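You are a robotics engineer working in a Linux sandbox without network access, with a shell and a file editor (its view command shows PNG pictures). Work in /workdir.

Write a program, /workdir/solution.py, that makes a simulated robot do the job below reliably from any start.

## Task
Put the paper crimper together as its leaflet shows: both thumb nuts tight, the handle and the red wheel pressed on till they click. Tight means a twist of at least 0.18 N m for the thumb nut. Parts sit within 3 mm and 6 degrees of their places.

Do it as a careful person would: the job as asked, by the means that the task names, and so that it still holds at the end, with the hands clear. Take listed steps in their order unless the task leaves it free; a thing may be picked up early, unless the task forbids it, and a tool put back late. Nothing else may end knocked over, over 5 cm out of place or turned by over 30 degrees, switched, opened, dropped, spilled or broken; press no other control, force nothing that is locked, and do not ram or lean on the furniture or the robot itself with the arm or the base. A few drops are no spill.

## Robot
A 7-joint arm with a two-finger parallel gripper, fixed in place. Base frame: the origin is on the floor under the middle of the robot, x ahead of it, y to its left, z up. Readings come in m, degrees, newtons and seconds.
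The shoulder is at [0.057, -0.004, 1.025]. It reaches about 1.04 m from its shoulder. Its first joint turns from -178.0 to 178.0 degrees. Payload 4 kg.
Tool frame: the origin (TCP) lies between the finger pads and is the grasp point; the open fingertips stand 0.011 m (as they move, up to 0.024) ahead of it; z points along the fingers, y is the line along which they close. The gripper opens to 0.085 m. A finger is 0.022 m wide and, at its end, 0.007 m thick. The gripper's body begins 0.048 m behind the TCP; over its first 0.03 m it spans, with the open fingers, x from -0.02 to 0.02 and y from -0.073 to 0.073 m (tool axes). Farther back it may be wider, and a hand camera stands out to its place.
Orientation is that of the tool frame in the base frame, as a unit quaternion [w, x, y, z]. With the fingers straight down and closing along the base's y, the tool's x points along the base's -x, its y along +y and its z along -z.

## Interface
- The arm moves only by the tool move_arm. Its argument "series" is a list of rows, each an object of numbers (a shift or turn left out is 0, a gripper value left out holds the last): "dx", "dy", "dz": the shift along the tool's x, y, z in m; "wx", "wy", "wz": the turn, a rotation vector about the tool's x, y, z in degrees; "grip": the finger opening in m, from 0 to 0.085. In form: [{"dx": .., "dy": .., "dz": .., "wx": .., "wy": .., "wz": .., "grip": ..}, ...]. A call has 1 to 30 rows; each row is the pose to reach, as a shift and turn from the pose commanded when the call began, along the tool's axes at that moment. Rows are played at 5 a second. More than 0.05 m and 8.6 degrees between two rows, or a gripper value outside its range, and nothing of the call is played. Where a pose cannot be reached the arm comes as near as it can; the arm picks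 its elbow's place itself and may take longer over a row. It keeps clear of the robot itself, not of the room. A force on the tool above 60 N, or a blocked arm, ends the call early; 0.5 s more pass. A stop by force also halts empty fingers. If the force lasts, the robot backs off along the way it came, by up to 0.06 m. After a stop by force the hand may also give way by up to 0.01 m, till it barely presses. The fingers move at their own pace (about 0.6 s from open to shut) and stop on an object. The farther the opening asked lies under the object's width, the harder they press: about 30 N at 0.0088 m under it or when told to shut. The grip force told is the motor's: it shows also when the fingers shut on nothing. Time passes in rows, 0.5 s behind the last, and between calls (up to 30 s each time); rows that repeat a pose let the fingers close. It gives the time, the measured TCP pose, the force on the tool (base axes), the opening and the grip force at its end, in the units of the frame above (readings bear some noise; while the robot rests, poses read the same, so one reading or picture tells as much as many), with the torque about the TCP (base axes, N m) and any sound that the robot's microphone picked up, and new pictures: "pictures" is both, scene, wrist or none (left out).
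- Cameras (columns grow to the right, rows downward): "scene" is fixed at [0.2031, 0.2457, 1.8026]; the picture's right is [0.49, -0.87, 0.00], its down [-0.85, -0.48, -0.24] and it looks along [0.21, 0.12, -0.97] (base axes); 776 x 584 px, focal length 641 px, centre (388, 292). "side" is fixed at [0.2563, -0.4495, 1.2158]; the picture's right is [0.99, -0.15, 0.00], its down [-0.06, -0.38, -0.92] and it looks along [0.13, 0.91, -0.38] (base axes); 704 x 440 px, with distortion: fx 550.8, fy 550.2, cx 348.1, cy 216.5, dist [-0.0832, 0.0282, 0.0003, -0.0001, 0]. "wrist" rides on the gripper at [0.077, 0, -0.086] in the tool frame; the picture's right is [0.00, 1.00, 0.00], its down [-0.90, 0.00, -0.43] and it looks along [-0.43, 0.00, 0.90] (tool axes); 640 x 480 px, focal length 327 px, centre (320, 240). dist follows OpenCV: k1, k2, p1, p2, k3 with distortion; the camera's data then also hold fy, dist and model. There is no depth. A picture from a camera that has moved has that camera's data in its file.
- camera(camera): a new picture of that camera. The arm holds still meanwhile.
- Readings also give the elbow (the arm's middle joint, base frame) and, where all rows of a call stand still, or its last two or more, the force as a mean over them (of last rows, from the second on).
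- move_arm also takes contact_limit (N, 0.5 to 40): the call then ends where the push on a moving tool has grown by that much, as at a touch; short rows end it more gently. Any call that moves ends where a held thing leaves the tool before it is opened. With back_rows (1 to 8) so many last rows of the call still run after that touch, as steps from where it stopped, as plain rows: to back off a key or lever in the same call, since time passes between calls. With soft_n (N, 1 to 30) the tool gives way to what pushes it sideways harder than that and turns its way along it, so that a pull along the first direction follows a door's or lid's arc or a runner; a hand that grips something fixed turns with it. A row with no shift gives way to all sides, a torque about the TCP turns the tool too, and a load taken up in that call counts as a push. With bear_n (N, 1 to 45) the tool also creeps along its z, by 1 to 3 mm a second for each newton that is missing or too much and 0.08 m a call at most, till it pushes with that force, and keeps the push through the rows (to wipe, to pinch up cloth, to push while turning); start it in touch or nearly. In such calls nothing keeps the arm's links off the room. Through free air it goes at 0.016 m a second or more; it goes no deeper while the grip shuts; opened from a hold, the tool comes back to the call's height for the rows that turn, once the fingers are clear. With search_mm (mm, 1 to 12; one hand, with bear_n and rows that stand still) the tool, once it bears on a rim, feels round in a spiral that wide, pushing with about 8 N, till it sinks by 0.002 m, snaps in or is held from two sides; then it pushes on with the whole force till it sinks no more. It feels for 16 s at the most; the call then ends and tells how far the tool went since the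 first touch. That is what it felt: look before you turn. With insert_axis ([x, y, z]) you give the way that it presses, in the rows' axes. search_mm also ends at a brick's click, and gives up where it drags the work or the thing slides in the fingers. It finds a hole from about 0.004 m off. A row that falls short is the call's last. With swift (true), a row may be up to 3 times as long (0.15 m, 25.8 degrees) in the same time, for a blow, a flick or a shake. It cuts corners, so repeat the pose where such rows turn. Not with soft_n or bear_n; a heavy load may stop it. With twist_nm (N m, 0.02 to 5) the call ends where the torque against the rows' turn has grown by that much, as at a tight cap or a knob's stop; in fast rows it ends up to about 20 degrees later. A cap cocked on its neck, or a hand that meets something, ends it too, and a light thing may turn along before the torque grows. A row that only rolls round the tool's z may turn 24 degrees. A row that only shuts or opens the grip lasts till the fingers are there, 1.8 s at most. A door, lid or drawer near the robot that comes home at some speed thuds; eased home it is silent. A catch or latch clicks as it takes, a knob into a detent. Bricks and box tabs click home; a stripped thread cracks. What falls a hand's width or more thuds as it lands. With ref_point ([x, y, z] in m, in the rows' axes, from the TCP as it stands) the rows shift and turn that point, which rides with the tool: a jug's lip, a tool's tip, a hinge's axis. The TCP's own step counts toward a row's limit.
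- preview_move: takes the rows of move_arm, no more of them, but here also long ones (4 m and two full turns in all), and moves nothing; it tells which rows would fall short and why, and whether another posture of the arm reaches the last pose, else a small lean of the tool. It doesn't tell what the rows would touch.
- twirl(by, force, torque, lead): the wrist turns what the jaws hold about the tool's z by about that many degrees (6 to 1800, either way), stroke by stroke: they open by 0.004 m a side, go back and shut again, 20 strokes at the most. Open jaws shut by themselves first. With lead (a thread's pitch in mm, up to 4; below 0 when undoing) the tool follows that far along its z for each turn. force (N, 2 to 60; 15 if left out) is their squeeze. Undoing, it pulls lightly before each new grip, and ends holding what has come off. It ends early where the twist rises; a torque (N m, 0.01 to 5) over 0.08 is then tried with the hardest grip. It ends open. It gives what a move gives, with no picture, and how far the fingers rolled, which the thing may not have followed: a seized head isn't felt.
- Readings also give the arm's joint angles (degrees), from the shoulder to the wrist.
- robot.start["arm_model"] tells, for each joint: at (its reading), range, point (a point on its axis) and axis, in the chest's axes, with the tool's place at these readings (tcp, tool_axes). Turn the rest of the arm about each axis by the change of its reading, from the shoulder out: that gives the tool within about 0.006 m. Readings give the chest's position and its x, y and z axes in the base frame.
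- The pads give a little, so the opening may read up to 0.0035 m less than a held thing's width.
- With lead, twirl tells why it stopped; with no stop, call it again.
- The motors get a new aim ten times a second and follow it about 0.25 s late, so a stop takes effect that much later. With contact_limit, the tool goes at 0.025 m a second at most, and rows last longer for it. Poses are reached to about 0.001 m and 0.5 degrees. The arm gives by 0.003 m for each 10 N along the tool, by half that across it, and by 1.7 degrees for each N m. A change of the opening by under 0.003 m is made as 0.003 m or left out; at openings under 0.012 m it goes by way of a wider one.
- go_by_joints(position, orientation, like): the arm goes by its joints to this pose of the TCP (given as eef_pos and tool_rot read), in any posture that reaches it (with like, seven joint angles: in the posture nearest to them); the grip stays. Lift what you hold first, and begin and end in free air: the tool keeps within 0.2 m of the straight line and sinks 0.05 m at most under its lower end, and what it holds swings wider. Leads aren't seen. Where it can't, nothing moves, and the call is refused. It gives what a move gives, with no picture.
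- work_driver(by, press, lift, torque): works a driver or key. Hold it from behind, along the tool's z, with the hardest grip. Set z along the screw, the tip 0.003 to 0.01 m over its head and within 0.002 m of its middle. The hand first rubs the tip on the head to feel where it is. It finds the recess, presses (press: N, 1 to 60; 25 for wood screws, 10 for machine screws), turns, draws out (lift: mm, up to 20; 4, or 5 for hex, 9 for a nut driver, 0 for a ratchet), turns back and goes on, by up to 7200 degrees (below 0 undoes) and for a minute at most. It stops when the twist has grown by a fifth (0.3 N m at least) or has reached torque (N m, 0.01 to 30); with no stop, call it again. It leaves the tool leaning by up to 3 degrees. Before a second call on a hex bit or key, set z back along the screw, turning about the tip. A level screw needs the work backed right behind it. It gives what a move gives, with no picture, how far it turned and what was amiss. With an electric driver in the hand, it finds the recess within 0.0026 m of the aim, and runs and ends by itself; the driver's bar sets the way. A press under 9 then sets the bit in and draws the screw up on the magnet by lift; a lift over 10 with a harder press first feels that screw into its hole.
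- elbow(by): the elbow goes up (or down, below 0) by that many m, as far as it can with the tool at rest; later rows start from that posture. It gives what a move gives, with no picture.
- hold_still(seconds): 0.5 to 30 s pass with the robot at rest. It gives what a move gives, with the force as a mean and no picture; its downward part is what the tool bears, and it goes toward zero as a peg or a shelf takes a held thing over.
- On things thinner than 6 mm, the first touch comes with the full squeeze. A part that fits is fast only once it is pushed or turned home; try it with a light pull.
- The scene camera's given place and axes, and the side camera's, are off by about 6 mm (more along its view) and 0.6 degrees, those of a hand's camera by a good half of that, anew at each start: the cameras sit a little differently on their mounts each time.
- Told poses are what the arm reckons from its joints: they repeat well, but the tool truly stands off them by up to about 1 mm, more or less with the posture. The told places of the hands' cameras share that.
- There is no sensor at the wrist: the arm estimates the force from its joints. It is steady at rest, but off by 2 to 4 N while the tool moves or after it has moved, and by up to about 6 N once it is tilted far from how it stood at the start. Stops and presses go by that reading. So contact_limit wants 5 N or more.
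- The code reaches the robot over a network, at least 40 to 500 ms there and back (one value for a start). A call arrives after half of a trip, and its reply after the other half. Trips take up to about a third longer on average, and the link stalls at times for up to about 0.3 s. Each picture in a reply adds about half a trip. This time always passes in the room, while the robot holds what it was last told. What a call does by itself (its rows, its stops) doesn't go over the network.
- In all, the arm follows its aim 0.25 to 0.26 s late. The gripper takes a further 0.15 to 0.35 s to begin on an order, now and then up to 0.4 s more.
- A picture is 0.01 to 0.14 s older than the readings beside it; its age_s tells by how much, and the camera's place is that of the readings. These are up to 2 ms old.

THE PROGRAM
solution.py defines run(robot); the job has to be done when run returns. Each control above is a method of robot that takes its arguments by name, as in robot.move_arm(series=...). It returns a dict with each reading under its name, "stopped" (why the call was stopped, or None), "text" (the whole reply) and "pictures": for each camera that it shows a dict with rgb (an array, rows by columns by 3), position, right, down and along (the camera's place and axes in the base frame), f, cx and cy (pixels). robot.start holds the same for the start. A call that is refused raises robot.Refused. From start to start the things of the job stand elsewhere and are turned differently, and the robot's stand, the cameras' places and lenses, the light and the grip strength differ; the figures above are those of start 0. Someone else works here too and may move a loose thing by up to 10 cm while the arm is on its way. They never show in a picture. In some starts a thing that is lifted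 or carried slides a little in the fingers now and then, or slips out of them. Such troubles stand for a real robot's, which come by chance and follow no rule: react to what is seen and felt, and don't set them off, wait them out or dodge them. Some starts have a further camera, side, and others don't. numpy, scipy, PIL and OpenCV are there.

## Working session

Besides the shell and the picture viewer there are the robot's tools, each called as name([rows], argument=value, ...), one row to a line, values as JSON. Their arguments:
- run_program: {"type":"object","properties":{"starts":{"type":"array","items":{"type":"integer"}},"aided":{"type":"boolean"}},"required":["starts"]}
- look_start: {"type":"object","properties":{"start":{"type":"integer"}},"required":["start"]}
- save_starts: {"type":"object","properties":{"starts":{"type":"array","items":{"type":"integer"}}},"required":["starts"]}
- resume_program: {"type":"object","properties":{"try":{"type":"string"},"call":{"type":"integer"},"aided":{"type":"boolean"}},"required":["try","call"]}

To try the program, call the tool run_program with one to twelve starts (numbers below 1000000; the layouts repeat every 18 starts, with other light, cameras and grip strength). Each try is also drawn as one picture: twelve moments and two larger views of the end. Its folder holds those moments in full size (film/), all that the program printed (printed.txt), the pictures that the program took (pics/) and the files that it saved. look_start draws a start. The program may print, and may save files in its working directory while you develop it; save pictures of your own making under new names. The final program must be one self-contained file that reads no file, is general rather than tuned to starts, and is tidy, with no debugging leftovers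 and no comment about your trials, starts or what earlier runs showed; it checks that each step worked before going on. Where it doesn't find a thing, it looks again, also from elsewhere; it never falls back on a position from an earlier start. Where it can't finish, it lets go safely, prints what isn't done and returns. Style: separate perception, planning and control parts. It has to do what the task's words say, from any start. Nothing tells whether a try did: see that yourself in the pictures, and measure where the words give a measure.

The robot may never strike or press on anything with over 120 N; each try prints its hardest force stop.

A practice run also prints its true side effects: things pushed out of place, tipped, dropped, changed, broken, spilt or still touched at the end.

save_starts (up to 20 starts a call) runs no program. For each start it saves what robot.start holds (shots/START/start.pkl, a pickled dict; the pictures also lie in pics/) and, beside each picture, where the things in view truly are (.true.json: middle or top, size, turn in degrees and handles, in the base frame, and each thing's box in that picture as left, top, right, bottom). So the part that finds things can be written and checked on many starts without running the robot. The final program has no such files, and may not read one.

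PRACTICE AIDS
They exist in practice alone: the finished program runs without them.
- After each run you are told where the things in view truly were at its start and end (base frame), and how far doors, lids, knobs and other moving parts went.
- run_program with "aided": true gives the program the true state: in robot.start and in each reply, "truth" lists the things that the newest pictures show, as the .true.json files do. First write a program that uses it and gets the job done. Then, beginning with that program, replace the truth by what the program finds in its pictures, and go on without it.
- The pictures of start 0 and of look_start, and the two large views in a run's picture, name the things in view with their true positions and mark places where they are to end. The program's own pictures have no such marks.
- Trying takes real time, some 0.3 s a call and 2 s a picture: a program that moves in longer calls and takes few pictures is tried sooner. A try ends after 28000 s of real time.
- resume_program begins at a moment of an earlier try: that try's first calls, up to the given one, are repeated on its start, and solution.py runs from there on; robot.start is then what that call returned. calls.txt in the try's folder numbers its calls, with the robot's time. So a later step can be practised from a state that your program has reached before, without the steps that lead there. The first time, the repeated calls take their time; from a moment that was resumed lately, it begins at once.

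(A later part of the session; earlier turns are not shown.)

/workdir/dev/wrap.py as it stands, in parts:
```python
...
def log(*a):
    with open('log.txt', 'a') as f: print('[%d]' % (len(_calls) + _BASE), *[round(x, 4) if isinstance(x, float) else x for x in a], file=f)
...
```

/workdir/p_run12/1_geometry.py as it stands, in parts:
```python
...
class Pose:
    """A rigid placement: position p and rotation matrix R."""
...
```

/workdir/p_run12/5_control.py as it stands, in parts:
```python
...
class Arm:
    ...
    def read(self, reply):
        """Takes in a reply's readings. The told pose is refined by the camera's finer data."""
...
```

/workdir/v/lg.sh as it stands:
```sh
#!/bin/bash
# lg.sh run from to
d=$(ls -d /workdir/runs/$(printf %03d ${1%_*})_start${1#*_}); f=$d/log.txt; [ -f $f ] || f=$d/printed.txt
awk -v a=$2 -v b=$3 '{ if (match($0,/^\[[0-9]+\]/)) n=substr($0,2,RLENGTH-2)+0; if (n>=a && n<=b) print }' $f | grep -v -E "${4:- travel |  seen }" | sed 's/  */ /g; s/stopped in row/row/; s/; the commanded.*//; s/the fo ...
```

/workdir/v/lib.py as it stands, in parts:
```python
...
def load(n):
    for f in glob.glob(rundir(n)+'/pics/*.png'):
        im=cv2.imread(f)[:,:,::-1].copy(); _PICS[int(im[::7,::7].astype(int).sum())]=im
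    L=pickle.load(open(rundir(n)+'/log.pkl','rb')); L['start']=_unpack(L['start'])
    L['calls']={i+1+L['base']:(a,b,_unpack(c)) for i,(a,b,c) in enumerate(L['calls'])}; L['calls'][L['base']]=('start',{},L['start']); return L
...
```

```bash
cd /workdir; python3 - <<'E'
import pickle,glob,re
seen={}
for f in sorted(glob.glob('runs/*/log.pkl')):
    L=pickle.load(open(f,'rb'))
    if L['base']==0:
        s=int(f.split('start')[1].split('/')[0]); seen[s]=(L['start']['joint angles'],L['start']['eef_pos'],L['start']['tool_rot'],L['start']['elbow'], L['start']['chest position'])
for f in sorted(glob.glob('shots/*/start.pkl')):
    S=pickle.load(open(f,'rb')); seen[int(f.split('/')[1])]=(S['joint angles'],S['eef_pos'],S['tool_rot'],S['elbow'],S['chest position'])
for s in sorted(seen): print(s,s%18,*[list(map(float,x)) for x in seen[s][:4]])
S=pickle.load(open('shots/100/start.pkl','rb')); print(S['arm_model'])
E
```

```text
0 0 [-39.6, 30.0, -63.5, 81.0, 26.6, 85.2, 157.1] [0.4988, -0.0099, 1.0591] [0.0, 0.0, 1.0, 0.0] [0.213, -0.138, 1.392]
1 1 [74.2, 17.4, 3.0, 77.0, -0.9, 85.6, 108.8] [0.1938, 0.4191, 1.0924] [0.0, -0.001, 1.0, 0.0] [0.0999, 0.1201, 1.4259]
2 2 [16.3, 23.6, 43.4, 92.0, -16.9, 71.1, -149.9] [0.4876, -0.1015, 0.9956] [0.0, 0.0, 1.0, 0.0] [0.227, 0.0419, 1.4089]
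3 3 [-47.8, 12.1, 1.7, 85.0, -0.3, 82.9, -130.5] [0.3234, -0.3021, 1.088] [0.0, 0.0, 1.0, -0.001] [0.1149, -0.0692, 1.4359]
4 4 [-5.9, 19.9, -41.4, 94.4, 13.8, 70.9, 141.5] [0.4272, 0.1683, 1.0109] [0.0, 0.001, 1.0, 0.0] [0.1981, -0.0212, 1.4219]
5 5 [-1.8, 12.8, 26.2, 85.5, -5.7, 83.0, -151.9] [0.4344, -0.15, 1.0862] [0.0, 0.0, 1.0, 0.0] [0.156, -0.0091, 1.4339]
6 6 [82.9, 21.1, -1.3, 87.1, 0.5, 71.8, 95.7] [0.1074, 0.447, 1.0096] [0.0, 0.0, 1.0, 0.0] [0.0838, 0.149, 1.417]
7 7 [80.1, 19.5, -0.2, 84.2, 0.1, 76.4, 99.8] [0.1346, 0.4393, 1.0378] [0.0, 0.0, 1.0, -0.001] [0.089, 0.137, 1.421]
8 8 [31.1, 25.8, -8.2, 70.1, 3.6, 84.3, 141.2] [0.4588, 0.291, 1.0636] [0.0, 0.0, 1.0, 0.0] [0.2191, 0.0901, 1.404]
9 9 [75.8, 17.8, 0.9, 79.2, -0.3, 82.9, 105.2] [0.1719, 0.4266, 1.0772] [0.0, 0.0, 1.0, 0.0] [0.0969, 0.124, 1.4252]
10 10 [51.5, 17.5, -2.0, 90.0, 0.6, 72.5, 126.5] [0.3156, 0.3411, 1.0225] [0.0, 0.0, 1.0, 0.001] [0.1429, 0.0949, 1.4259]
11 11 [-11.2, 27.8, -45.7, 77.9, 19.7, 82.4, 146.2] [0.5029, 0.1339, 1.0499] [0.0, 0.0, 1.0, -0.001] [0.2472, -0.0438, 1.3988]
12 12 [-5.1, 30.5, -42.2, 78.8, 20.4, 78.2, 142.8] [0.5106, 0.166, 1.0189] [0.001, 0.0, 1.0, 0.001] [0.268, -0.0261, 1.3898]
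13 13 [64.2, 16.8, -1.2, 82.9, 0.3, 80.2, 114.6] [0.2402, 0.3922, 1.0648] [0.0, 0.0, 1.0, 0.0] [0.1181, 0.107, 1.4279]
14 14 [-4.0, 31.2, -39.4, 79.0, 19.7, 76.7, 144.2] [0.5183, 0.1628, 1.0067] [-0.001, 0.0, 1.0, 0.0] [0.274, -0.0221, 1.3869]
15 15 [16.5, 23.7, 33.8, 81.4, -13.1, 78.8, -162.4] [0.5228, -0.0447, 1.0368] [0.0, 0.001, 1.0, -0.001] [0.2271, 0.043, 1.4089]
16 16 [-36.7, 23.4, -66.5, 87.1, 21.5, 83.5, 149.6] [0.4509, 0.0596, 1.071] [0.001, 0.0, 1.0, 0.0] [0.184, -0.104, 1.413]
17 17 [9.5, 30.4, 43.8, 83.2, -21.2, 74.9, -144.3] [0.5242, -0.1434, 0.9919] [0.0, 0.0, 1.0, 0.0] [0.275, 0.0291, 1.386]
100 10 [38.1, 14.2, -6.4, 81.9, 1.6, 83.9, 135.5] [0.3625, 0.2829, 1.0904] [0.0, 0.0, 1.0, 0.0] [0.144, 0.059, 1.4329]
101 11 [45.9, 15.2, -0.1, 88.0, -0.1, 76.8, 134.0] [0.3476, 0.3011, 1.0502] [0.0, -0.001, 1.0, 0.001] [0.14, 0.0748, 1.4311]
102 12 [-40.8, 35.9, -89.3, 82.1, 36.1, 95.9, 136.0] [0.4564, 0.0544, 1.0963] [0.001, 0.0, 1.0, 0.0] [0.2351, -0.167, 1.369]
103 13 [-43.1, 28.0, -81.5, 87.4, 27.8, 88.3, 141.8] [0.4368, 0.0595, 1.0834] [0.001, 0.0, 1.0, -0.001] [0.1929, -0.1391, 1.3987]
104 14 [34.3, 14.5, -9.2, 84.1, 2.3, 81.5, 136.4] [0.3701, 0.2738, 1.0774] [0.001, 0.001, 1.0, 0.001] [0.149, 0.0539, 1.432]
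105 15 [-23.2, 34.3, -55.6, 78.8, 28.2, 81.2, 148.1] [0.5325, 0.0694, 1.0212] [0.001, 0.001, 1.0, 0.0] [0.2709, -0.0991, 1.3751]
106 16 [46.6, 16.0, -2.6, 89.7, 0.8, 74.3, 130.7] [0.3357, 0.3145, 1.0351] [0.001, -0.001, 1.0, 0.0] [0.1429, 0.0799, 1.4291]
107 17 [36.9, 24.8, -8.3, 84.2, 3.6, 71.2, 134.4] [0.4075, 0.3188, 0.9973] [0.0, 0.0, 1.0, 0.0] [0.2041, 0.101, 1.4069]
108 0 [28.2, 26.8, -12.3, 74.9, 5.6, 78.8, 139.6] [0.4598, 0.29, 1.0314] [0.0, 0.0, 1.0, 0.001] [0.2289, 0.0841, 1.4012]
109 1 [33.4, 26.6, -6.6, 75.1, 3.0, 78.5, 140.1] [0.4522, 0.3015, 1.0293] [0.0, 0.0, 1.0, 0.0] [0.22, 0.099, 1.4009]
110 2 [35.8, 18.6, -8.4, 87.2, 2.8, 74.5, 135.6] [0.3826, 0.2907, 1.0306] [0.0, -0.001, 1.0, 0.0] [0.171, 0.0729, 1.424]
111 3 [-66.8, 18.1, 0.2, 95.0, 0.0, 66.9, -113.0] [0.2256, -0.3857, 0.992] [0.0, 0.0, 1.0, 0.0] [0.1059, -0.122, 1.4252]
112 4 [-43.9, 38.9, -92.1, 84.8, 39.2, 95.4, 135.6] [0.4586, 0.0337, 1.0802] [0.001, 0.0, 1.0, 0.0] [0.2389, -0.1891, 1.356]
113 5 [-4.1, 28.4, 36.6, 79.5, -16.9, 77.6, -139.0] [0.4984, -0.2172, 1.0143] [0.0, 0.0, 1.0, 0.0] [0.263, -0.0209, 1.3932]
114 6 [40.7, 26.1, -2.1, 69.9, 0.9, 84.0, 137.3] [0.4289, 0.3334, 1.0609] [0.0, 0.0, 1.0, 0.0] [0.204, 0.1159, 1.403]
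115 7 [76.3, 21.8, 0.5, 84.2, -0.2, 74.0, 104.3] [0.1704, 0.4452, 1.0192] [0.0, 0.0, 1.0, 0.0] [0.1019, 0.1512, 1.4151]
116 8 [94.1, 23.1, -1.2, 86.5, 0.5, 70.4, 84.7] [0.0196, 0.4594, 0.9971] [0.0, 0.0, 1.0, 0.0] [0.0539, 0.165, 1.4118]
117 9 [-30.4, 35.0, -53.1, 79.4, 27.9, 79.2, 157.3] [0.5435, -0.002, 1.0065] [0.0, -0.001, 1.0, 0.0] [0.2608, -0.127, 1.3719]
118 10 [19.2, 28.6, -20.0, 79.6, 9.8, 73.5, 140.3] [0.4784, 0.258, 0.9975] [0.0, 0.0, 1.0, 0.0] [0.2499, 0.0599, 1.395]
119 11 [-14.9, 23.3, -51.7, 93.1, 18.8, 72.7, 139.8] [0.4404, 0.1509, 1.0127] [0.0, 0.001, 1.0, 0.002] [0.2149, -0.0489, 1.4133]
199 1 [69.9, 16.9, -0.8, 84.3, 0.2, 78.9, 109.3] [0.2025, 0.4061, 1.0571] [0.0, 0.0, 1.0, 0.0] [0.1071, 0.113, 1.427]
200 2 [-42.3, 41.0, -87.5, 92.1, 41.0, 86.6, 132.8] [0.4635, 0.0434, 1.0237] [0.002, 0.0, 1.0, 0.001] [0.2531, -0.1909, 1.3471]
201 3 [-12.2, 27.7, 32.7, 77.5, -14.7, 78.8, -135.1] [0.4767, -0.2616, 1.0249] [0.001, -0.002, 1.0, -0.002] [0.2531, -0.048, 1.396]
202 4 [44.4, 14.7, -3.0, 84.0, 0.8, 81.3, 132.5] [0.3448, 0.3042, 1.0752] [0.0, 0.0, 1.0, 0.0] [0.14, 0.0709, 1.4321]
203 5 [-31.6, 35.7, -53.6, 80.6, 28.6, 78.0, 157.3] [0.5432, -0.0086, 0.9973] [-0.001, 0.0, 1.0, 0.001] [0.262, -0.133, 1.3692]
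207 9 [31.6, 25.4, -9.2, 78.6, 4.1, 76.3, 139.2] [0.4429, 0.2944, 1.0219] [0.0, 0.0, 1.0, 0.0] [0.2158, 0.0891, 1.4051]
208 10 [67.5, 17.8, -2.6, 84.4, 0.9, 77.8, 109.8] [0.2126, 0.4078, 1.0494] [0.0, 0.001, 1.0, 0.0] [0.1142, 0.1171, 1.425]
209 11 [-22.9, 17.5, -47.9, 81.5, 12.9, 86.7, 155.6] [0.4524, 0.0813, 1.1011] [-0.001, 0.0, 1.0, 0.0] [0.1702, -0.0539, 1.4272]
210 12 [-42.0, 45.9, -89.1, 91.1, 45.9, 88.6, 131.9] [0.4794, 0.0298, 1.0097] [0.0, -0.001, 1.0, 0.0] [0.2729, -0.2079, 1.3221]
211 13 [84.2, 18.6, 5.0, 79.1, -1.6, 82.3, 100.7] [0.1304, 0.4411, 1.0716] [0.0, 0.0, 1.0, 0.0] [0.0789, 0.1339, 1.4229]
214 16 [70.2, 20.1, 2.2, 78.3, -0.8, 81.6, 112.0] [0.2239, 0.4258, 1.0647] [0.0, 0.0, 1.0, 0.001] [0.1139, 0.1339, 1.42]
216 0 [17.7, 28.2, 42.7, 78.7, -19.0, 80.4, -155.2] [0.5393, -0.0688, 1.0293] [0.0, -0.001, 1.0, 0.0] [0.2549, 0.055, 1.3942]
222 6 [-38.1, 29.5, -63.4, 82.7, 26.3, 83.9, 155.0] [0.4943, 0.006, 1.0534] [-0.001, 0.0, 1.0, -0.001] [0.2139, -0.1319, 1.3941]
223 7 [-44.3, 40.1, -93.0, 85.6, 40.2, 95.2, 134.8] [0.4591, 0.0312, 1.0746] [0.001, 0.001, 1.0, 0.001] [0.2421, -0.194, 1.3508]
224 8 [-41.5, 36.3, -89.5, 82.4, 36.5, 95.8, 136.4] [0.4575, 0.0492, 1.094] [0.0, 0.0, 1.0, 0.001] [0.235, -0.1699, 1.368]
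228 12 [51.6, 18.1, -3.8, 93.3, 1.3, 68.6, 124.2] [0.3046, 0.3445, 1.0007] [0.0, 0.0, 1.0, 0.0] [0.1449, 0.099, 1.4252]
229 13 [5.3, 16.4, -33.3, 81.4, 9.0, 84.7, 141.6] [0.4172, 0.2042, 1.0923] [0.0, 0.0, 1.0, 0.001] [0.1761, 0.0041, 1.429]
230 14 [3.1, 14.9, -29.5, 82.0, 7.3, 85.0, 147.5] [0.4259, 0.1733, 1.0961] [0.0, 0.0, 1.0, 0.0] [0.1648, -0.0001, 1.4319]
231 15 [120.2, -45.5, 79.7, 92.5, 44.8, 95.4, 140.8] [0.4571, -0.0483, 1.0493] [0.0, 0.0, 1.0, 0.001] [0.2179, -0.2501, 1.324]
233 17 [0.6, 15.2, 29.9, 82.3, -7.5, 84.5, -150.8] [0.4497, -0.1522, 1.0899] [0.0, -0.001, 1.0, 0.0] [0.173, -0.0049, 1.4301]
235 1 [-29.7, 36.4, -66.5, 78.9, 33.2, 85.5, 145.3] [0.5232, 0.0536, 1.0366] [0.001, -0.001, 1.0, -0.001] [0.2682, -0.13, 1.3671]
237 3 [-42.7, 36.0, -89.3, 82.2, 36.2, 95.9, 137.8] [0.4578, 0.0413, 1.0956] [0.0, 0.0, 1.0, 0.0] [0.2298, -0.1729, 1.3691]
239 5 [122.7, -40.3, 78.4, 94.8, 39.4, 93.8, 135.4] [0.4325, 0.0053, 1.0648] [0.0, -0.001, 1.0, 0.0] [0.214, -0.2191, 1.35]
{'at': [38.1, 14.2, -6.43, 81.92, 1.62, 83.94, 135.47], 'range': [[-175.0, 175.0], [-126.0, 126.0], [-175.0, 175.0], [2.0, 145.0], [-175.0, 175.0], [-117.0, 117.0], [-175.0, 175.0]], 'point': [[0.06, 0.0, -0.1284], [0.0633, -0.0042, 0.0], [0.1079, 0.0226, 0.204], [0.144, 0.059, 0.4081], [0.2874, 0.2089, 0.3863], [0.3624, 0.2828, 0.3752], [0.3624, 0.2829, 0.2078]], 'axis': [[0.0, 0.0, 1.0], [-0.6171, 0.7869, 0.0], [-0.193, -0.1514, -0.9694], [-0.6986, 0.715, 0.0275], [-0.7092, -0.6971, 0.1051], [-0.701, 0.7132, -0.0006], [-0.0007, 0.0001, 1.0]], 'slides': [False, False, False, False, False, False, False], 'tcp': [0.3625, 0.2829, 0.0657], 'tool_axes': [[-1.0, 0.0003, -0.0007], [0.0003, 1.0, -0.0001], [0.0007, -0.0001, -1.0]]}
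```

save_starts(starts=[400,401,402,403,404,405,406,407,408,409,410,411,412,413,414,415,416,417,418,419])

```text
shots/400: start.pkl, pics/000_scene.true.json, pics/000_wrist.true.json, pics/000_side.true.json
shots/401: start.pkl, pics/000_scene.true.json, pics/000_wrist.true.json, pics/000_side.true.json
shots/402: start.pkl, pics/000_scene.true.json, pics/000_wrist.true.json, pics/000_side.true.json
shots/403: start.pkl, pics/000_scene.true.json, pics/000_wrist.true.json, pics/000_side.true.json
shots/404: start.pkl, pics/000_scene.true.json, pics/000_wrist.true.json, pics/000_side.true.json
shots/405: start.pkl, pics/000_scene.true.json, pics/000_wrist.true.json, pics/000_side.true.json
shots/406: start.pkl, pics/000_scene.true.json, pics/000_wrist.true.json, pics/000_side.true.json
shots/407: start.pkl, pics/000_scene.true.json, pics/000_wrist.true.json, pics/000_side.true.json
shots/408: start.pkl, pics/000_scene.true.json, pics/000_wrist.true.json, pics/000_side.true.json
shots/409: start.pkl, pics/000_scene.true.json, pics/000_wrist.true.json, pics/000_side.true.json
shots/410: start.pkl, pics/000_scene.true.json, pics/000_wrist.true.json, pics/000_side.true.json
shots/411: start.pkl, pics/000_scene.true.json, pics/000_wrist.true.json, pics/000_side.true.json
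shots/412: start.pkl, pics/000_scene.true.json, pics/000_wrist.true.json, pics/000_side.true.json
shots/413: start.pkl, pics/000_scene.true.json, pics/000_wrist.true.json, pics/000_side.true.json
shots/414: start.pkl, pics/000_scene.true.json, pics/000_wrist.true.json, pics/000_side.true.json
shots/415: start.pkl, pics/000_scene.true.json, pics/000_wrist.true.json, pics/000_side.true.json
shots/416: start.pkl, pics/000_scene.true.json, pics/000_wrist.true.json, pics/000_side.true.json
shots/417: start.pkl, pics/000_scene.true.json, pics/000_wrist.true.json, pics/000_side.true.json
shots/418: start.pkl, pics/000_scene.true.json, pics/000_wrist.true.json, pics/000_side.true.json
shots/419: start.pkl, pics/000_scene.true.json, pics/000_wrist.true.json, pics/000_side.true.json
```

```bash
cd /workdir; cat runs/012_start224/printed.txt; v/lg.sh 12_224 30 70 | head -90
```

```text
front feed table: the feed table left the fingers
front feed table: it can't be gripped
front feed table: it can't be gripped
front feed table: it can't be gripped
front feed table: it can't be gripped
front feed table: it can't be gripped
front feed table: it can't be gripped
front feed table: it can't be gripped
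Not mounted: front feed table, lower left bearing block, lower right bearing block, rubber roller, upper left bearing block, upper right bearing block, bridge plate, left thumb nut, right thumb nut, carrying handle, red wheel
[30] ===== front feed table held 124.5 [14.8, 50.1, -34.4, 85.7, 36.6, 39.4, -13.5]
[31] STOP move_arm row 16: the held thing left the tool
[31] SETBACK the feed table left the fingers [304.71 461.65 861.49]
[31] ===== front feed table setback 128.5 [45.3, 35.8, -29.8, 102.2, 40.1, 37.6, -53.7]
[37] frame [229.2 592.29 739.68] -56.9347 mount [ 3.58 3.95 -3.16 4.61 -3.09 5.73] 0.8001
[39] guide 0.0641 [-0.54 -1.13 -0.19]
[41] inspect [284.15 451.23 756. ] 120.0
[43] flat [288.29 446.28 748.39] 122.2998 [ 0. 0. -1.] 0.9878
[43] inspect [118.23 436.98 774. ] 132.0
[43] inspect [194.14 470.63 873. ] 132.0
[43] ===== front feed table 204.9 [47.8, 38.4, -28.3, 90.0, 20.1, 56.8, -78.5]
[43] SETBACK it can't be gripped [265.07 450.13 876.84]
[43] ===== front feed table setback 204.9 [47.8, 38.4, -28.3, 90.0, 20.1, 56.8, -78.5]
[49] frame [229.18 592.34 739.87] -56.8961 mount [ 3.65 3.95 -3.26 4.64 -3.13 5.73] 0.8461
[49] inspect [288.47 446.76 749.01] 122.2717
[51] flat [288.04 446.53 748.74] 122.2922 [ 0. 0. -1.] 0.9838
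[51] ===== front feed table 289.7 [43.7, 40.3, -34.5, 91.0, 25.8, 56.7, -83.4]
[51] SETBACK it can't be gripped [269.27 446.13 869.21]
[51] ===== front feed table setback 289.7 [43.7, 40.3, -34.5, 91.0, 25.8, 56.7, -83.4]
[57] frame [229.31 592.33 739.95] -56.8459 mount [ 3.67 3.96 -3.28 4.67 -3.15 5.72] 0.849
[57] inspect [289.21 447.36 748.87] 122.4252
[59] flat [288.04 446.56 748.59] 122.2863 [ 0. 0. -1.] 0.9758
[59] ===== front feed table 376.7 [40.0, 42.4, -41.4, 90.9, 31.4, 58.7, -87.6]
[59] SETBACK it can't be gripped [270.14 445.92 869.48]
[59] ===== front feed table setback 376.7 [40.0, 42.4, -41.4, 90.9, 31.4, 58.7, -87.6]
[65] frame [229.4 592.21 739.97] -56.9173 mount [ 3.67 3.96 -3.29 4.7 -3.19 5.71] 0.8469
[65] inspect [288.67 446.77 748.97] 122.1452
[67] flat [288.14 446.48 748.48] 122.3002 [-0. 0. -1.] 0.974
[67] ===== front feed table 463.4 [35.0, 46.7, -52.2, 90.3, 39.8, 63.2, -94.1]
[67] SETBACK it can't be gripped [270.05 445.98 869.43]
[67] ===== front feed table setback 463.4 [35.0, 46.7, -52.2, 90.3, 39.8, 63.2, -94.1]
```

```bash
cd /workdir; v/lg.sh 12_224 0 31 'xxxx' | cut -c1-150; cat v/tr.py; python3 v/tr.py 12_224 "crimper frame" 0 45; python3 - <<'E'
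import pickle,glob
for f in sorted(glob.glob('shots/4*/start.pkl')):
    S=pickle.load(open(f,'rb')); print(f[6:9],S['joint angles'],S['eef_pos'])
E
```

```text
[2] travel [ 55.1 41.3 -23.1 61. 15.3 80.6 -99.8] [ 65.93 38.88 0. 62.17 -0. 78.95 -90.24] [0.87 0.25]
[3] travel [ 46.4 44.7 -42.8 61.6 28.5 83.2 -17.8] [65.69 38.52 0. 62.84 0. 78.65 0. ] [1.48 0.3 ]
[4] travel [ 41.7 50.9 -60.3 60.4 42.6 88.8 64.8] [65.45 38.88 0. 62.17 0. 78.95 90.24] [1. 0.3]
[5] travel [ 60.3 54.1 -59.9 49.9 36.4 81.2 33.4] [ 79.9 43.66 0. 51.55 -12.62 76.41 57.18] [1.09 0.07]
[6] travel [ 12. 38.8 -49.4 71.8 28.4 81.6 16.2] [37.66 30.61 0. 72.72 0. 76.67 37.34] [2.49 0.25]
[6] frame [303.89 530.2 739.87] -44.9042 mount [ 3.37 3.93 -2.88 4.61 -3.04 5.71] 0.8689
[6] seen roller tray [ 79.14 681.38 752.71] -48 [-0. 0. 1.] 0.73
[6] seen fittings tray [493.13 277.14 745.65] -42 [ 0. -0. 1.] 0.56
[6] seen feed table [516.92 392.26 752.92] 138 [-0. 0. 1.] 1.0
[6] seen turning wheel [553.18 270.89 756.88] -4 [-0. 0. 1.] 1.0
[6] seen feed table [452.72 344.85 753.15] 161 [0. 0. 1.] 0.96
[6] seen bearing block [363.79 274.14 753.98] 33 [-0. -0. 1.] 0.95
[6] seen carrying handle [507.7 182.69 751.04] -42 [0. 1. 0.] 0.94
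[6] seen bearing block [426.48 271.83 753.99] 140 [-0. -0. 1.] 0.94
[6] seen rubber roller [143.19 752.32 762.04] 132 [-0. -0. 1.] 0.93
[6] seen thumb nut [589.21 210.3 752. ] 2 [ 0. -0. 1.] 0.92
[6] seen bearing block [388.26 229.41 754.01] 139 [-0. -0. 1.] 0.92
[6] seen bearing block [289.94 381.9 750.01] 140 [-0. -0. 1.] 0.92
[6] seen thumb nut [439.89 162.53 752.01] -4 [-0. -0. 1.] 0.9
[6] seen bridge plate [ 57.05 601.38 751.66] 132 [-0. -0. -1.] 0.67
[6] seen fluted roller [ 98.73 698.14 761.8 ] -48 [0. 0. 1.] 0.61
[6] ===== fluted roller 26.0 [12.0, 38.8, -49.4, 71.8, 28.4, 81.6, 16.2]
[6] grasp 2.1308 True False lean 14.9923 15.0 0.035
[7] travel [ 64.9 67.2 -53.8 50.9 41.7 66.5 29.3] [ 82.3 57.58 0. 52.77 -13.08 60.43 55.08] [1.54 0.05]
[7] hover fluted roller [ 97.96 698.75 762.14] 0.7325 0.001 0.1189 0
[9] down [ 0.03 -0.73 -0.49] [-0.11 -0.3 0.31] 0.8262
[9] both [-0.13 -0.31 0.9 ]
[11] closed 0.0351 33.4 [-1.2 -0.8 -1.4]
[12] ===== fluted roller held 66.8 [64.9, 69.1, -53.3, 52.4, 42.9, 63.8, 28.6]
[13] travel [ 28.9 57.7 -62.5 75.1 38.9 65.2 48.2] [ 56.97 42.43 0. 76.33 -17.87 59.2 87.02] [0.82 0.36]
[13] load fluted roller [-0.07 0.1 0.6 ] slide [ 0.05 0.21 -1.26] [ 0.11 -0.58 -0.41] q [0.77 0.79 0.86]
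[13] align [303.52 530.11 739.84] -44.9482 0.5796 [ 0.07 0.84 -14.7 ] 0.3538 [ 0. -0.8 -5.3]
[14] load fluted roller [-0.07 0.1 0.6 ] slide [ 0.07 0.22 -1.43] [ 0.11 -0.59 -0.38] q [0.77 0.82 0.86]
[14] align [303.68 530.39 739.81] -44.9515 0.6632 [-0.44 -0.11 0.27] 0.3159 [-1.8 -1.1 -5.5]
[15] enter 1.273 [-3.1 -1.2 0.1]
[15] load fluted roller [-0.07 0.1 0.6 ] slide [ 0.15 0.19 -1.81] [ 0.13 -0.73 -0.46] q [0.77 0.8 0.86]
[15] entered 2.2821 [ 0.01 -0.05 1.27]
[16] seated 0.8779 True [ 0.46 -0.38 1.9 ]
[16] ===== back feed table 82.0 [29.2, 61.1, -60.1, 77.9, 41.4, 59.8, 46.9]
[16] grasp 0.5772 True False lean 0.0265 0.1884 0.014
[17] travel [ 16.2 50.8 -41.1 77.8 34.7 64.2 9.3] [37.09 43.61 0. 79.3 -0. 57.12 33.77] [0.84 0.46]
[17] hover feed table [452.63 345.2 753.13] 0.9743 0.0004 0.1134 0
[19] down [-0.73 -0.35 -0.52] [ 0.1 0.23 -0.05] 0.9621
[19] both [-0.06 0.04 -0.26]
[20] closed 0.014 33.6 [-0.8 1.2 -1.4]
[21] ===== back feed table held 97.9 [16.2, 53.0, -40.1, 79.8, 36.3, 60.2, 7.8]
[22] travel [ 45.4 55.7 -34.3 60.3 30. 71.8 -30.8] [ 59.45 50.9 0. 61.5 0.31 67.29 -14.3 ] [1.75 0.68]
[22] load feed table [0.55 0.01 0.33] slide [-0.1 -0.01 0.1 ] [0. 0.07 0.03] q [0.93 0.97 0.97]
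[22] align [304.43 530.66 740.33] -44.8547 0.8568 [ 1.8 -0. -13.64] 0.7116 [-0.7 0.5 -0.8]
[23] load feed table [0.55 0.01 0.33] slide [-0.22 -0.08 0.41] [0.15 0.06 0.08] q [0.93 0.94 0.96]
[23] align [304.54 530.62 740.09] -44.9061 0.7551 [-0.02 -0.18 -0.19] 0.2768 [-1.7 0.6 -2. ]
[24] enter -0.1608 [-0.7 -0.2 0.4]
[24] load feed table [0.55 0.01 0.33] slide [ 0.01 -0.05 -0.16] [-0.19 -0.09 -0.07] q [0.93 0.93 0.95]
[24] entered 0.7917 [ 0.01 -0.16 -0.16]
[25] seated 0.9764 True [-0.14 -0.17 -0.17]
[25] ===== front feed table 110.2 [45.1, 55.1, -33.9, 60.4, 28.9, 71.5, -31.0]
[25] grasp 1.7752 True False lean 14.9888 15.0336 0.014
[26] travel [ 13.6 48.4 -37.3 83.7 35.5 44.2 -12.3] [34.18 42.07 0. 85.11 -5.74 38.38 17.96] [0.92 0.23]
[26] hover feed table [516.94 392.04 753.2 ] 0.883 0.0003 0.0664 0
[28] down [-0.54 0.41 -0.13] [-0.09 0.37 0.15] 0.8677
[28] both [0.01 0.24 0.27]
[29] closed 0.014 33.7 [-1.8 1.3 -0.3]
[30] ===== front feed table held 124.5 [14.8, 50.1, -34.4, 85.7, 36.6, 39.4, -13.5]
[31] STOP move_arm row 16: the held thing left the tool
[31] SETBACK the feed table left the fingers [304.71 461.65 861.49]
[31] ===== front feed table setback 128.5 [45.3, 35.8, -29.8, 102.2, 40.1, 37.6, -53.7]
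"tr.py run name from to: truth of a kind over calls"
exec(open('/workdir/v/lib.py').read())
L=pickle.load(open(rundir(sys.argv[1])+'/log.pkl','rb')); last=None
for i,(nm,kw,r) in enumerate(L['calls'],1+L['base']):
    if int(sys.argv[3])<=i<=int(sys.argv[4]) and not isinstance(r,str):
        s=' | '.join('%s y%d t%d z%s'%((np.array(t['centre'])*1e3).round().astype(int),t['yaw'],t['tilt'],(np.array(t['foot_top_z'])*1e3).round().astype(int)) for t in r.get('truth',[]) if sys.argv[2] in t['name']) if r.get('pictures') else None
        if s and s!=last: print(i,s); last=s
2 [304 530 804] y-45 t0 z[740 868]
31 [230 593 804] y-57 t0 z[740 868]
4/s [-5.9, 19.9, -41.4, 94.4, 13.8, 70.9, 141.5] [0.4272, 0.1683, 1.0109]
400 [45.3, 16.4, -2.8, 91.5, 0.8, 72.1, 131.8] [0.3414, 0.308, 1.0225]
401 [-12.7, 34.0, -48.5, 79.7, 25.4, 77.5, 143.7] [0.5279, 0.1291, 1.0017]
402 [74.4, 20.3, 0.9, 90.7, -0.3, 69.1, 106.6] [0.182, 0.4222, 0.9976]
403 [-35.7, 23.3, -69.4, 89.6, 22.0, 82.2, 144.9] [0.4377, 0.0826, 1.0646]
404 [-7.8, 19.7, -41.6, 93.9, 13.7, 71.6, 143.5] [0.4322, 0.1571, 1.015]
405 [121.2, -44.9, 79.5, 91.2, 44.3, 96.5, 140.3] [0.4582, -0.0418, 1.058]
406 [61.6, 18.9, -0.5, 92.4, 0.1, 68.8, 117.8] [0.2603, 0.3793, 0.9997]
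407 [55.9, 17.1, -1.0, 90.2, 0.3, 72.7, 123.1] [0.2917, 0.3544, 1.0244]
408 [-1.1, 20.0, -39.6, 94.5, 13.4, 70.3, 138.6] [0.4185, 0.1907, 1.0072]
409 [-28.3, 24.9, -69.2, 82.3, 23.2, 88.5, 140.4] [0.4447, 0.1149, 1.0936]
410 [82.7, 21.8, -3.6, 88.2, 1.5, 70.1, 93.4] [0.0959, 0.4494, 0.9992]
411 [46.3, 16.3, -2.6, 91.1, 0.8, 72.7, 131.0] [0.3363, 0.3121, 1.0254]
412 [-40.2, 24.6, -63.7, 90.6, 22.3, 78.8, 154.2] [0.4595, 0.0242, 1.042]
413 [34.8, 10.4, -9.1, 91.9, 1.7, 77.9, 135.8] [0.3405, 0.2573, 1.0633]
414 [26.3, 28.0, -13.9, 76.9, 6.7, 75.9, 139.7] [0.4671, 0.2843, 1.012]
415 [-27.0, 21.9, -62.5, 81.1, 19.3, 88.3, 145.7] [0.4481, 0.1062, 1.1017]
416 [62.2, 17.1, -1.3, 86.0, 0.4, 76.9, 116.5] [0.2531, 0.3838, 1.0465]
417 [0.2, 27.2, -37.7, 86.2, 17.1, 72.4, 140.1] [0.4751, 0.1921, 0.9979]
418 [15.2, 28.0, 40.9, 79.3, -18.4, 79.4, -154.0] [0.5373, -0.0806, 1.025]
419 [13.7, 15.1, -26.2, 82.3, 6.6, 84.2, 140.1] [0.4008, 0.2252, 1.0909]
```

View /workdir/runs/012_start224/film.png

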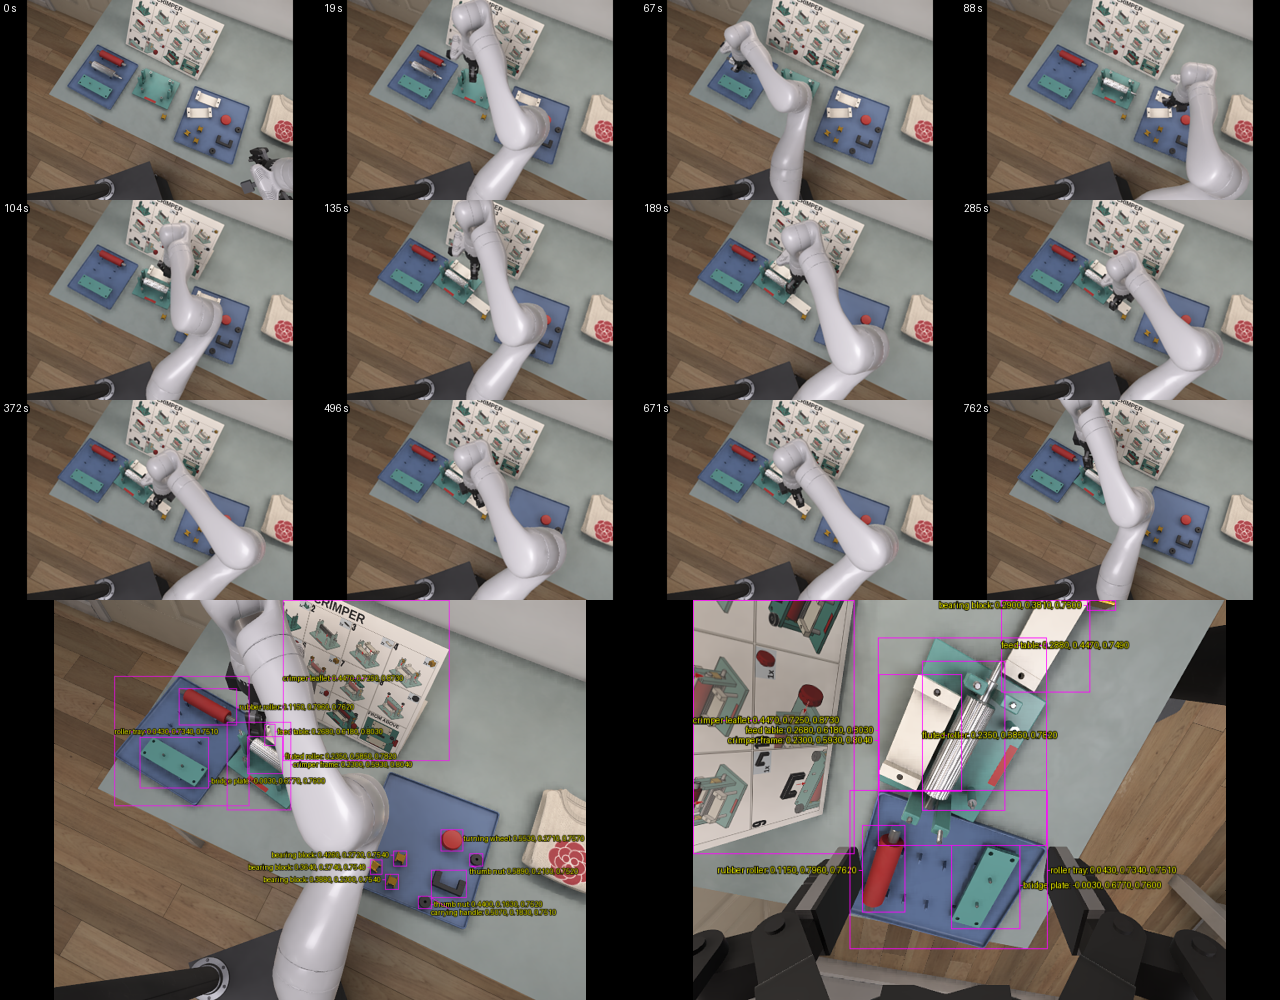

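```bash
cd /workdir; cat > v/t24.py <<'E'
exec(open('/workdir/v/lib.py').read())
L=load('12_224')
for i in (30,31):
    n,k,r=L['calls'][i]; print(i,n,{a:b for a,b in k.items() if a!='series'}); print(r['text'][:700])
n,k,r=L['calls'][30]
w,x,y,z=r['tool_rot']; T=Pose(np.array(r['eef_pos']),Rotation.from_quat([x,y,z,w]).as_matrix())
for j,row in enumerate(L['calls'][31][1]['series']):
    P=T@Pose(np.array([row['dx'],row['dy'],row['dz']]),Rotation.from_rotvec(np.radians([row['wx'],row['wy'],row['wz']])).as_matrix())
    print(j+1,P.p*1e3,P.R[:,2],P.R[:,1])
for i in range(22,34):
    r=L['calls'][i][2]
    if r.get('pictures'): print(i,[(t['name'][:9],np.round(np.array(t['centre'])*1e3).astype(int).tolist(),t['yaw']) for t in r['truth'] if any(s in t['name'] for s in ('frame','tray','bridge','table'))])
E
python3 v/t24.py
```

```text
30 move_arm {'contact_limit': 20}
clock: 124.5
eef_pos: [0.555, 0.3596, 0.8191]
tool_rot: [-0.055, 0.905, 0.405, 0.122]
contact_force: [-1.2, -0.4, -3.1]
ft_torque: [0.04, 0.01, -0.23]
opening: 0.014
grasp_force: 34.0
joint angles: [14.8, 50.1, -34.4, 85.7, 36.6, 39.4, -13.5]
elbow: [0.371, 0.075, 1.2981]
joints allow a turn about the tool's z of: [230.0, -210.0]
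chest position: [0.0001, 0.0, 1.0248]
chest axes: [[1.0, 0.0, 0.0], [0.0, 1.0, 0.0], [0.0, 0.0, 1.0]]
31 move_arm {'pictures': 'wrist'}
clock: 128.5
eef_pos: [0.3051, 0.4621, 0.8614]
tool_rot: [-0.05, 0.915, 0.38, 0.126]
contact_force: [-0.6, -1.8, -1.8]
ft_torque: [0.39, 0.16, -0.02]
opening: 0.0
grasp_force: 0.1
joint angles: [45.3, 35.8, -29.8, 102.2, 40.1, 37.6, -53.7]
elbow: [0.236, 0.1689, 1.368]
joints allow a turn about the tool's z of: [210.0, -250.0]
chest position: [0.0001, 0.0, 1.0248]
chest axes: [[1.0, 0.0, 0.0], [0.0, 1.0, 0.0], [0.0, 0.0, 1.0]]
stopped in row 16: the held thing left the tool; the commanded pose is now the measured one
1 [548.88 362.12 826.06] [ 0.18  0.2  -0.96] [ 0.74 -0.67 -0.  ]
2 [536.65 367.17 839.99] [ 0.17  0.19 -0.97] [ 0.74 -0.67 -0.  ]
3 [518.3  374.74 860.88] [ 0.17  0.19 -0.97] [ 0.74 -0.67  0.  ]
4 [499.95 382.3  881.77] [ 0.17  0.19 -0.97] [ 0.74 -0.68  0.  ]
5 [481.6  389.87 902.66] [ 0.17  0.18 -0.97] [ 0.73 -0.68  0.  ]
6 [462.95 397.56 922.81] [ 0.17  0.18 -0.97] [ 0.73 -0.68  0.  ]
7 [436.31 408.55 923.04] [ 0.18  0.18 -0.97] [ 0.73 -0.69  0.  ]
8 [409.67 419.54 923.07] [ 0.18  0.18 -0.97] [ 0.72 -0.69  0.  ]
9 [383.04 430.52 922.87] [ 0.18  0.18 -0.97] [ 0.72 -0.7   0.  ]
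10 [356.4  441.51 922.64] [ 0.18  0.18 -0.97] [ 0.72 -0.7   0.  ]
11 [329.76 452.49 922.41] [ 0.19  0.19 -0.96] [ 0.71 -0.7   0.  ]
12 [306.61 462.04 918.36] [ 0.19  0.19 -0.96] [ 0.71 -0.7  -0.  ]
13 [306.61 462.04 889.54] [ 0.19  0.19 -0.96] [ 0.71 -0.7  -0.  ]
14 [306.61 462.04 870.33] [ 0.19  0.19 -0.96] [ 0.71 -0.7  -0.  ]
15 [306.61 462.04 860.73] [ 0.19  0.19 -0.96] [ 0.71 -0.7  -0.  ]
16 [306.61 462.04 860.73] [ 0.19  0.19 -0.96] [ 0.71 -0.7  -0.  ]
22 [('bridge pl', [27, 635, 760], -48.0), ('feed tabl', [517, 392, 753], -42.0), ('feed tabl', [335, 563, 833], -44.0), ('crimper f', [304, 530, 804], -45.0), ('fittings ', [493, 279, 746], -42.0)]
23 [('bridge pl', [27, 635, 760], -48.0), ('feed tabl', [517, 392, 753], -42.0), ('feed tabl', [337, 564, 820], -45.0), ('crimper f', [304, 530, 804], -45.0), ('fittings ', [493, 279, 746], -42.0)]
24 [('bridge pl', [27, 635, 760], -48.0), ('feed tabl', [517, 392, 753], -42.0), ('feed tabl', [337, 564, 803], -45.0), ('crimper f', [304, 530, 804], -45.0), ('fittings ', [493, 279, 746], -42.0)]
25 [('bridge pl', [27, 635, 760], -48.0), ('feed tabl', [517, 392, 753], -42.0), ('feed tabl', [337, 564, 803], -45.0), ('crimper f', [304, 530, 804], -45.0), ('fittings ', [493, 279, 746], -42.0)]
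26 [('bridge pl', [27, 635, 760], -48.0), ('feed tabl', [517, 392, 753], -42.0), ('feed tabl', [337, 564, 803], -45.0), ('fittings ', [493, 279, 746], -42.0), ('crimper f', [304, 530, 804], -45.0)]
28 [('bridge pl', [27, 635, 760], -48.0), ('feed tabl', [517, 392, 753], -42.0), ('feed tabl', [337, 564, 803], -45.0), ('fittings ', [493, 279, 746], -42.0), ('crimper f', [304, 530, 804], -45.0)]
29 [('bridge pl', [27, 635, 760], -48.0), ('feed tabl', [517, 392, 753], -42.0), ('feed tabl', [337, 564, 803], -45.0), ('fittings ', [493, 279, 746], -42.0), ('crimper f', [304, 530, 804], -45.0)]
31 [('bridge pl', [-3, 677, 760], -50.0), ('feed tabl', [290, 448, 752], -57.0), ('feed tabl', [268, 618, 803], -57.0), ('crimper f', [230, 593, 804], -57.0), ('fittings ', [493, 279, 746], -42.0)]
33 [('bridge pl', [-3, 677, 760], -50.0), ('feed tabl', [288, 447, 749], -58.0), ('feed tabl', [268, 618, 803], -57.0), ('crimper f', [230, 593, 804], -57.0), ('fittings ', [493, 279, 746], -42.0)]
```

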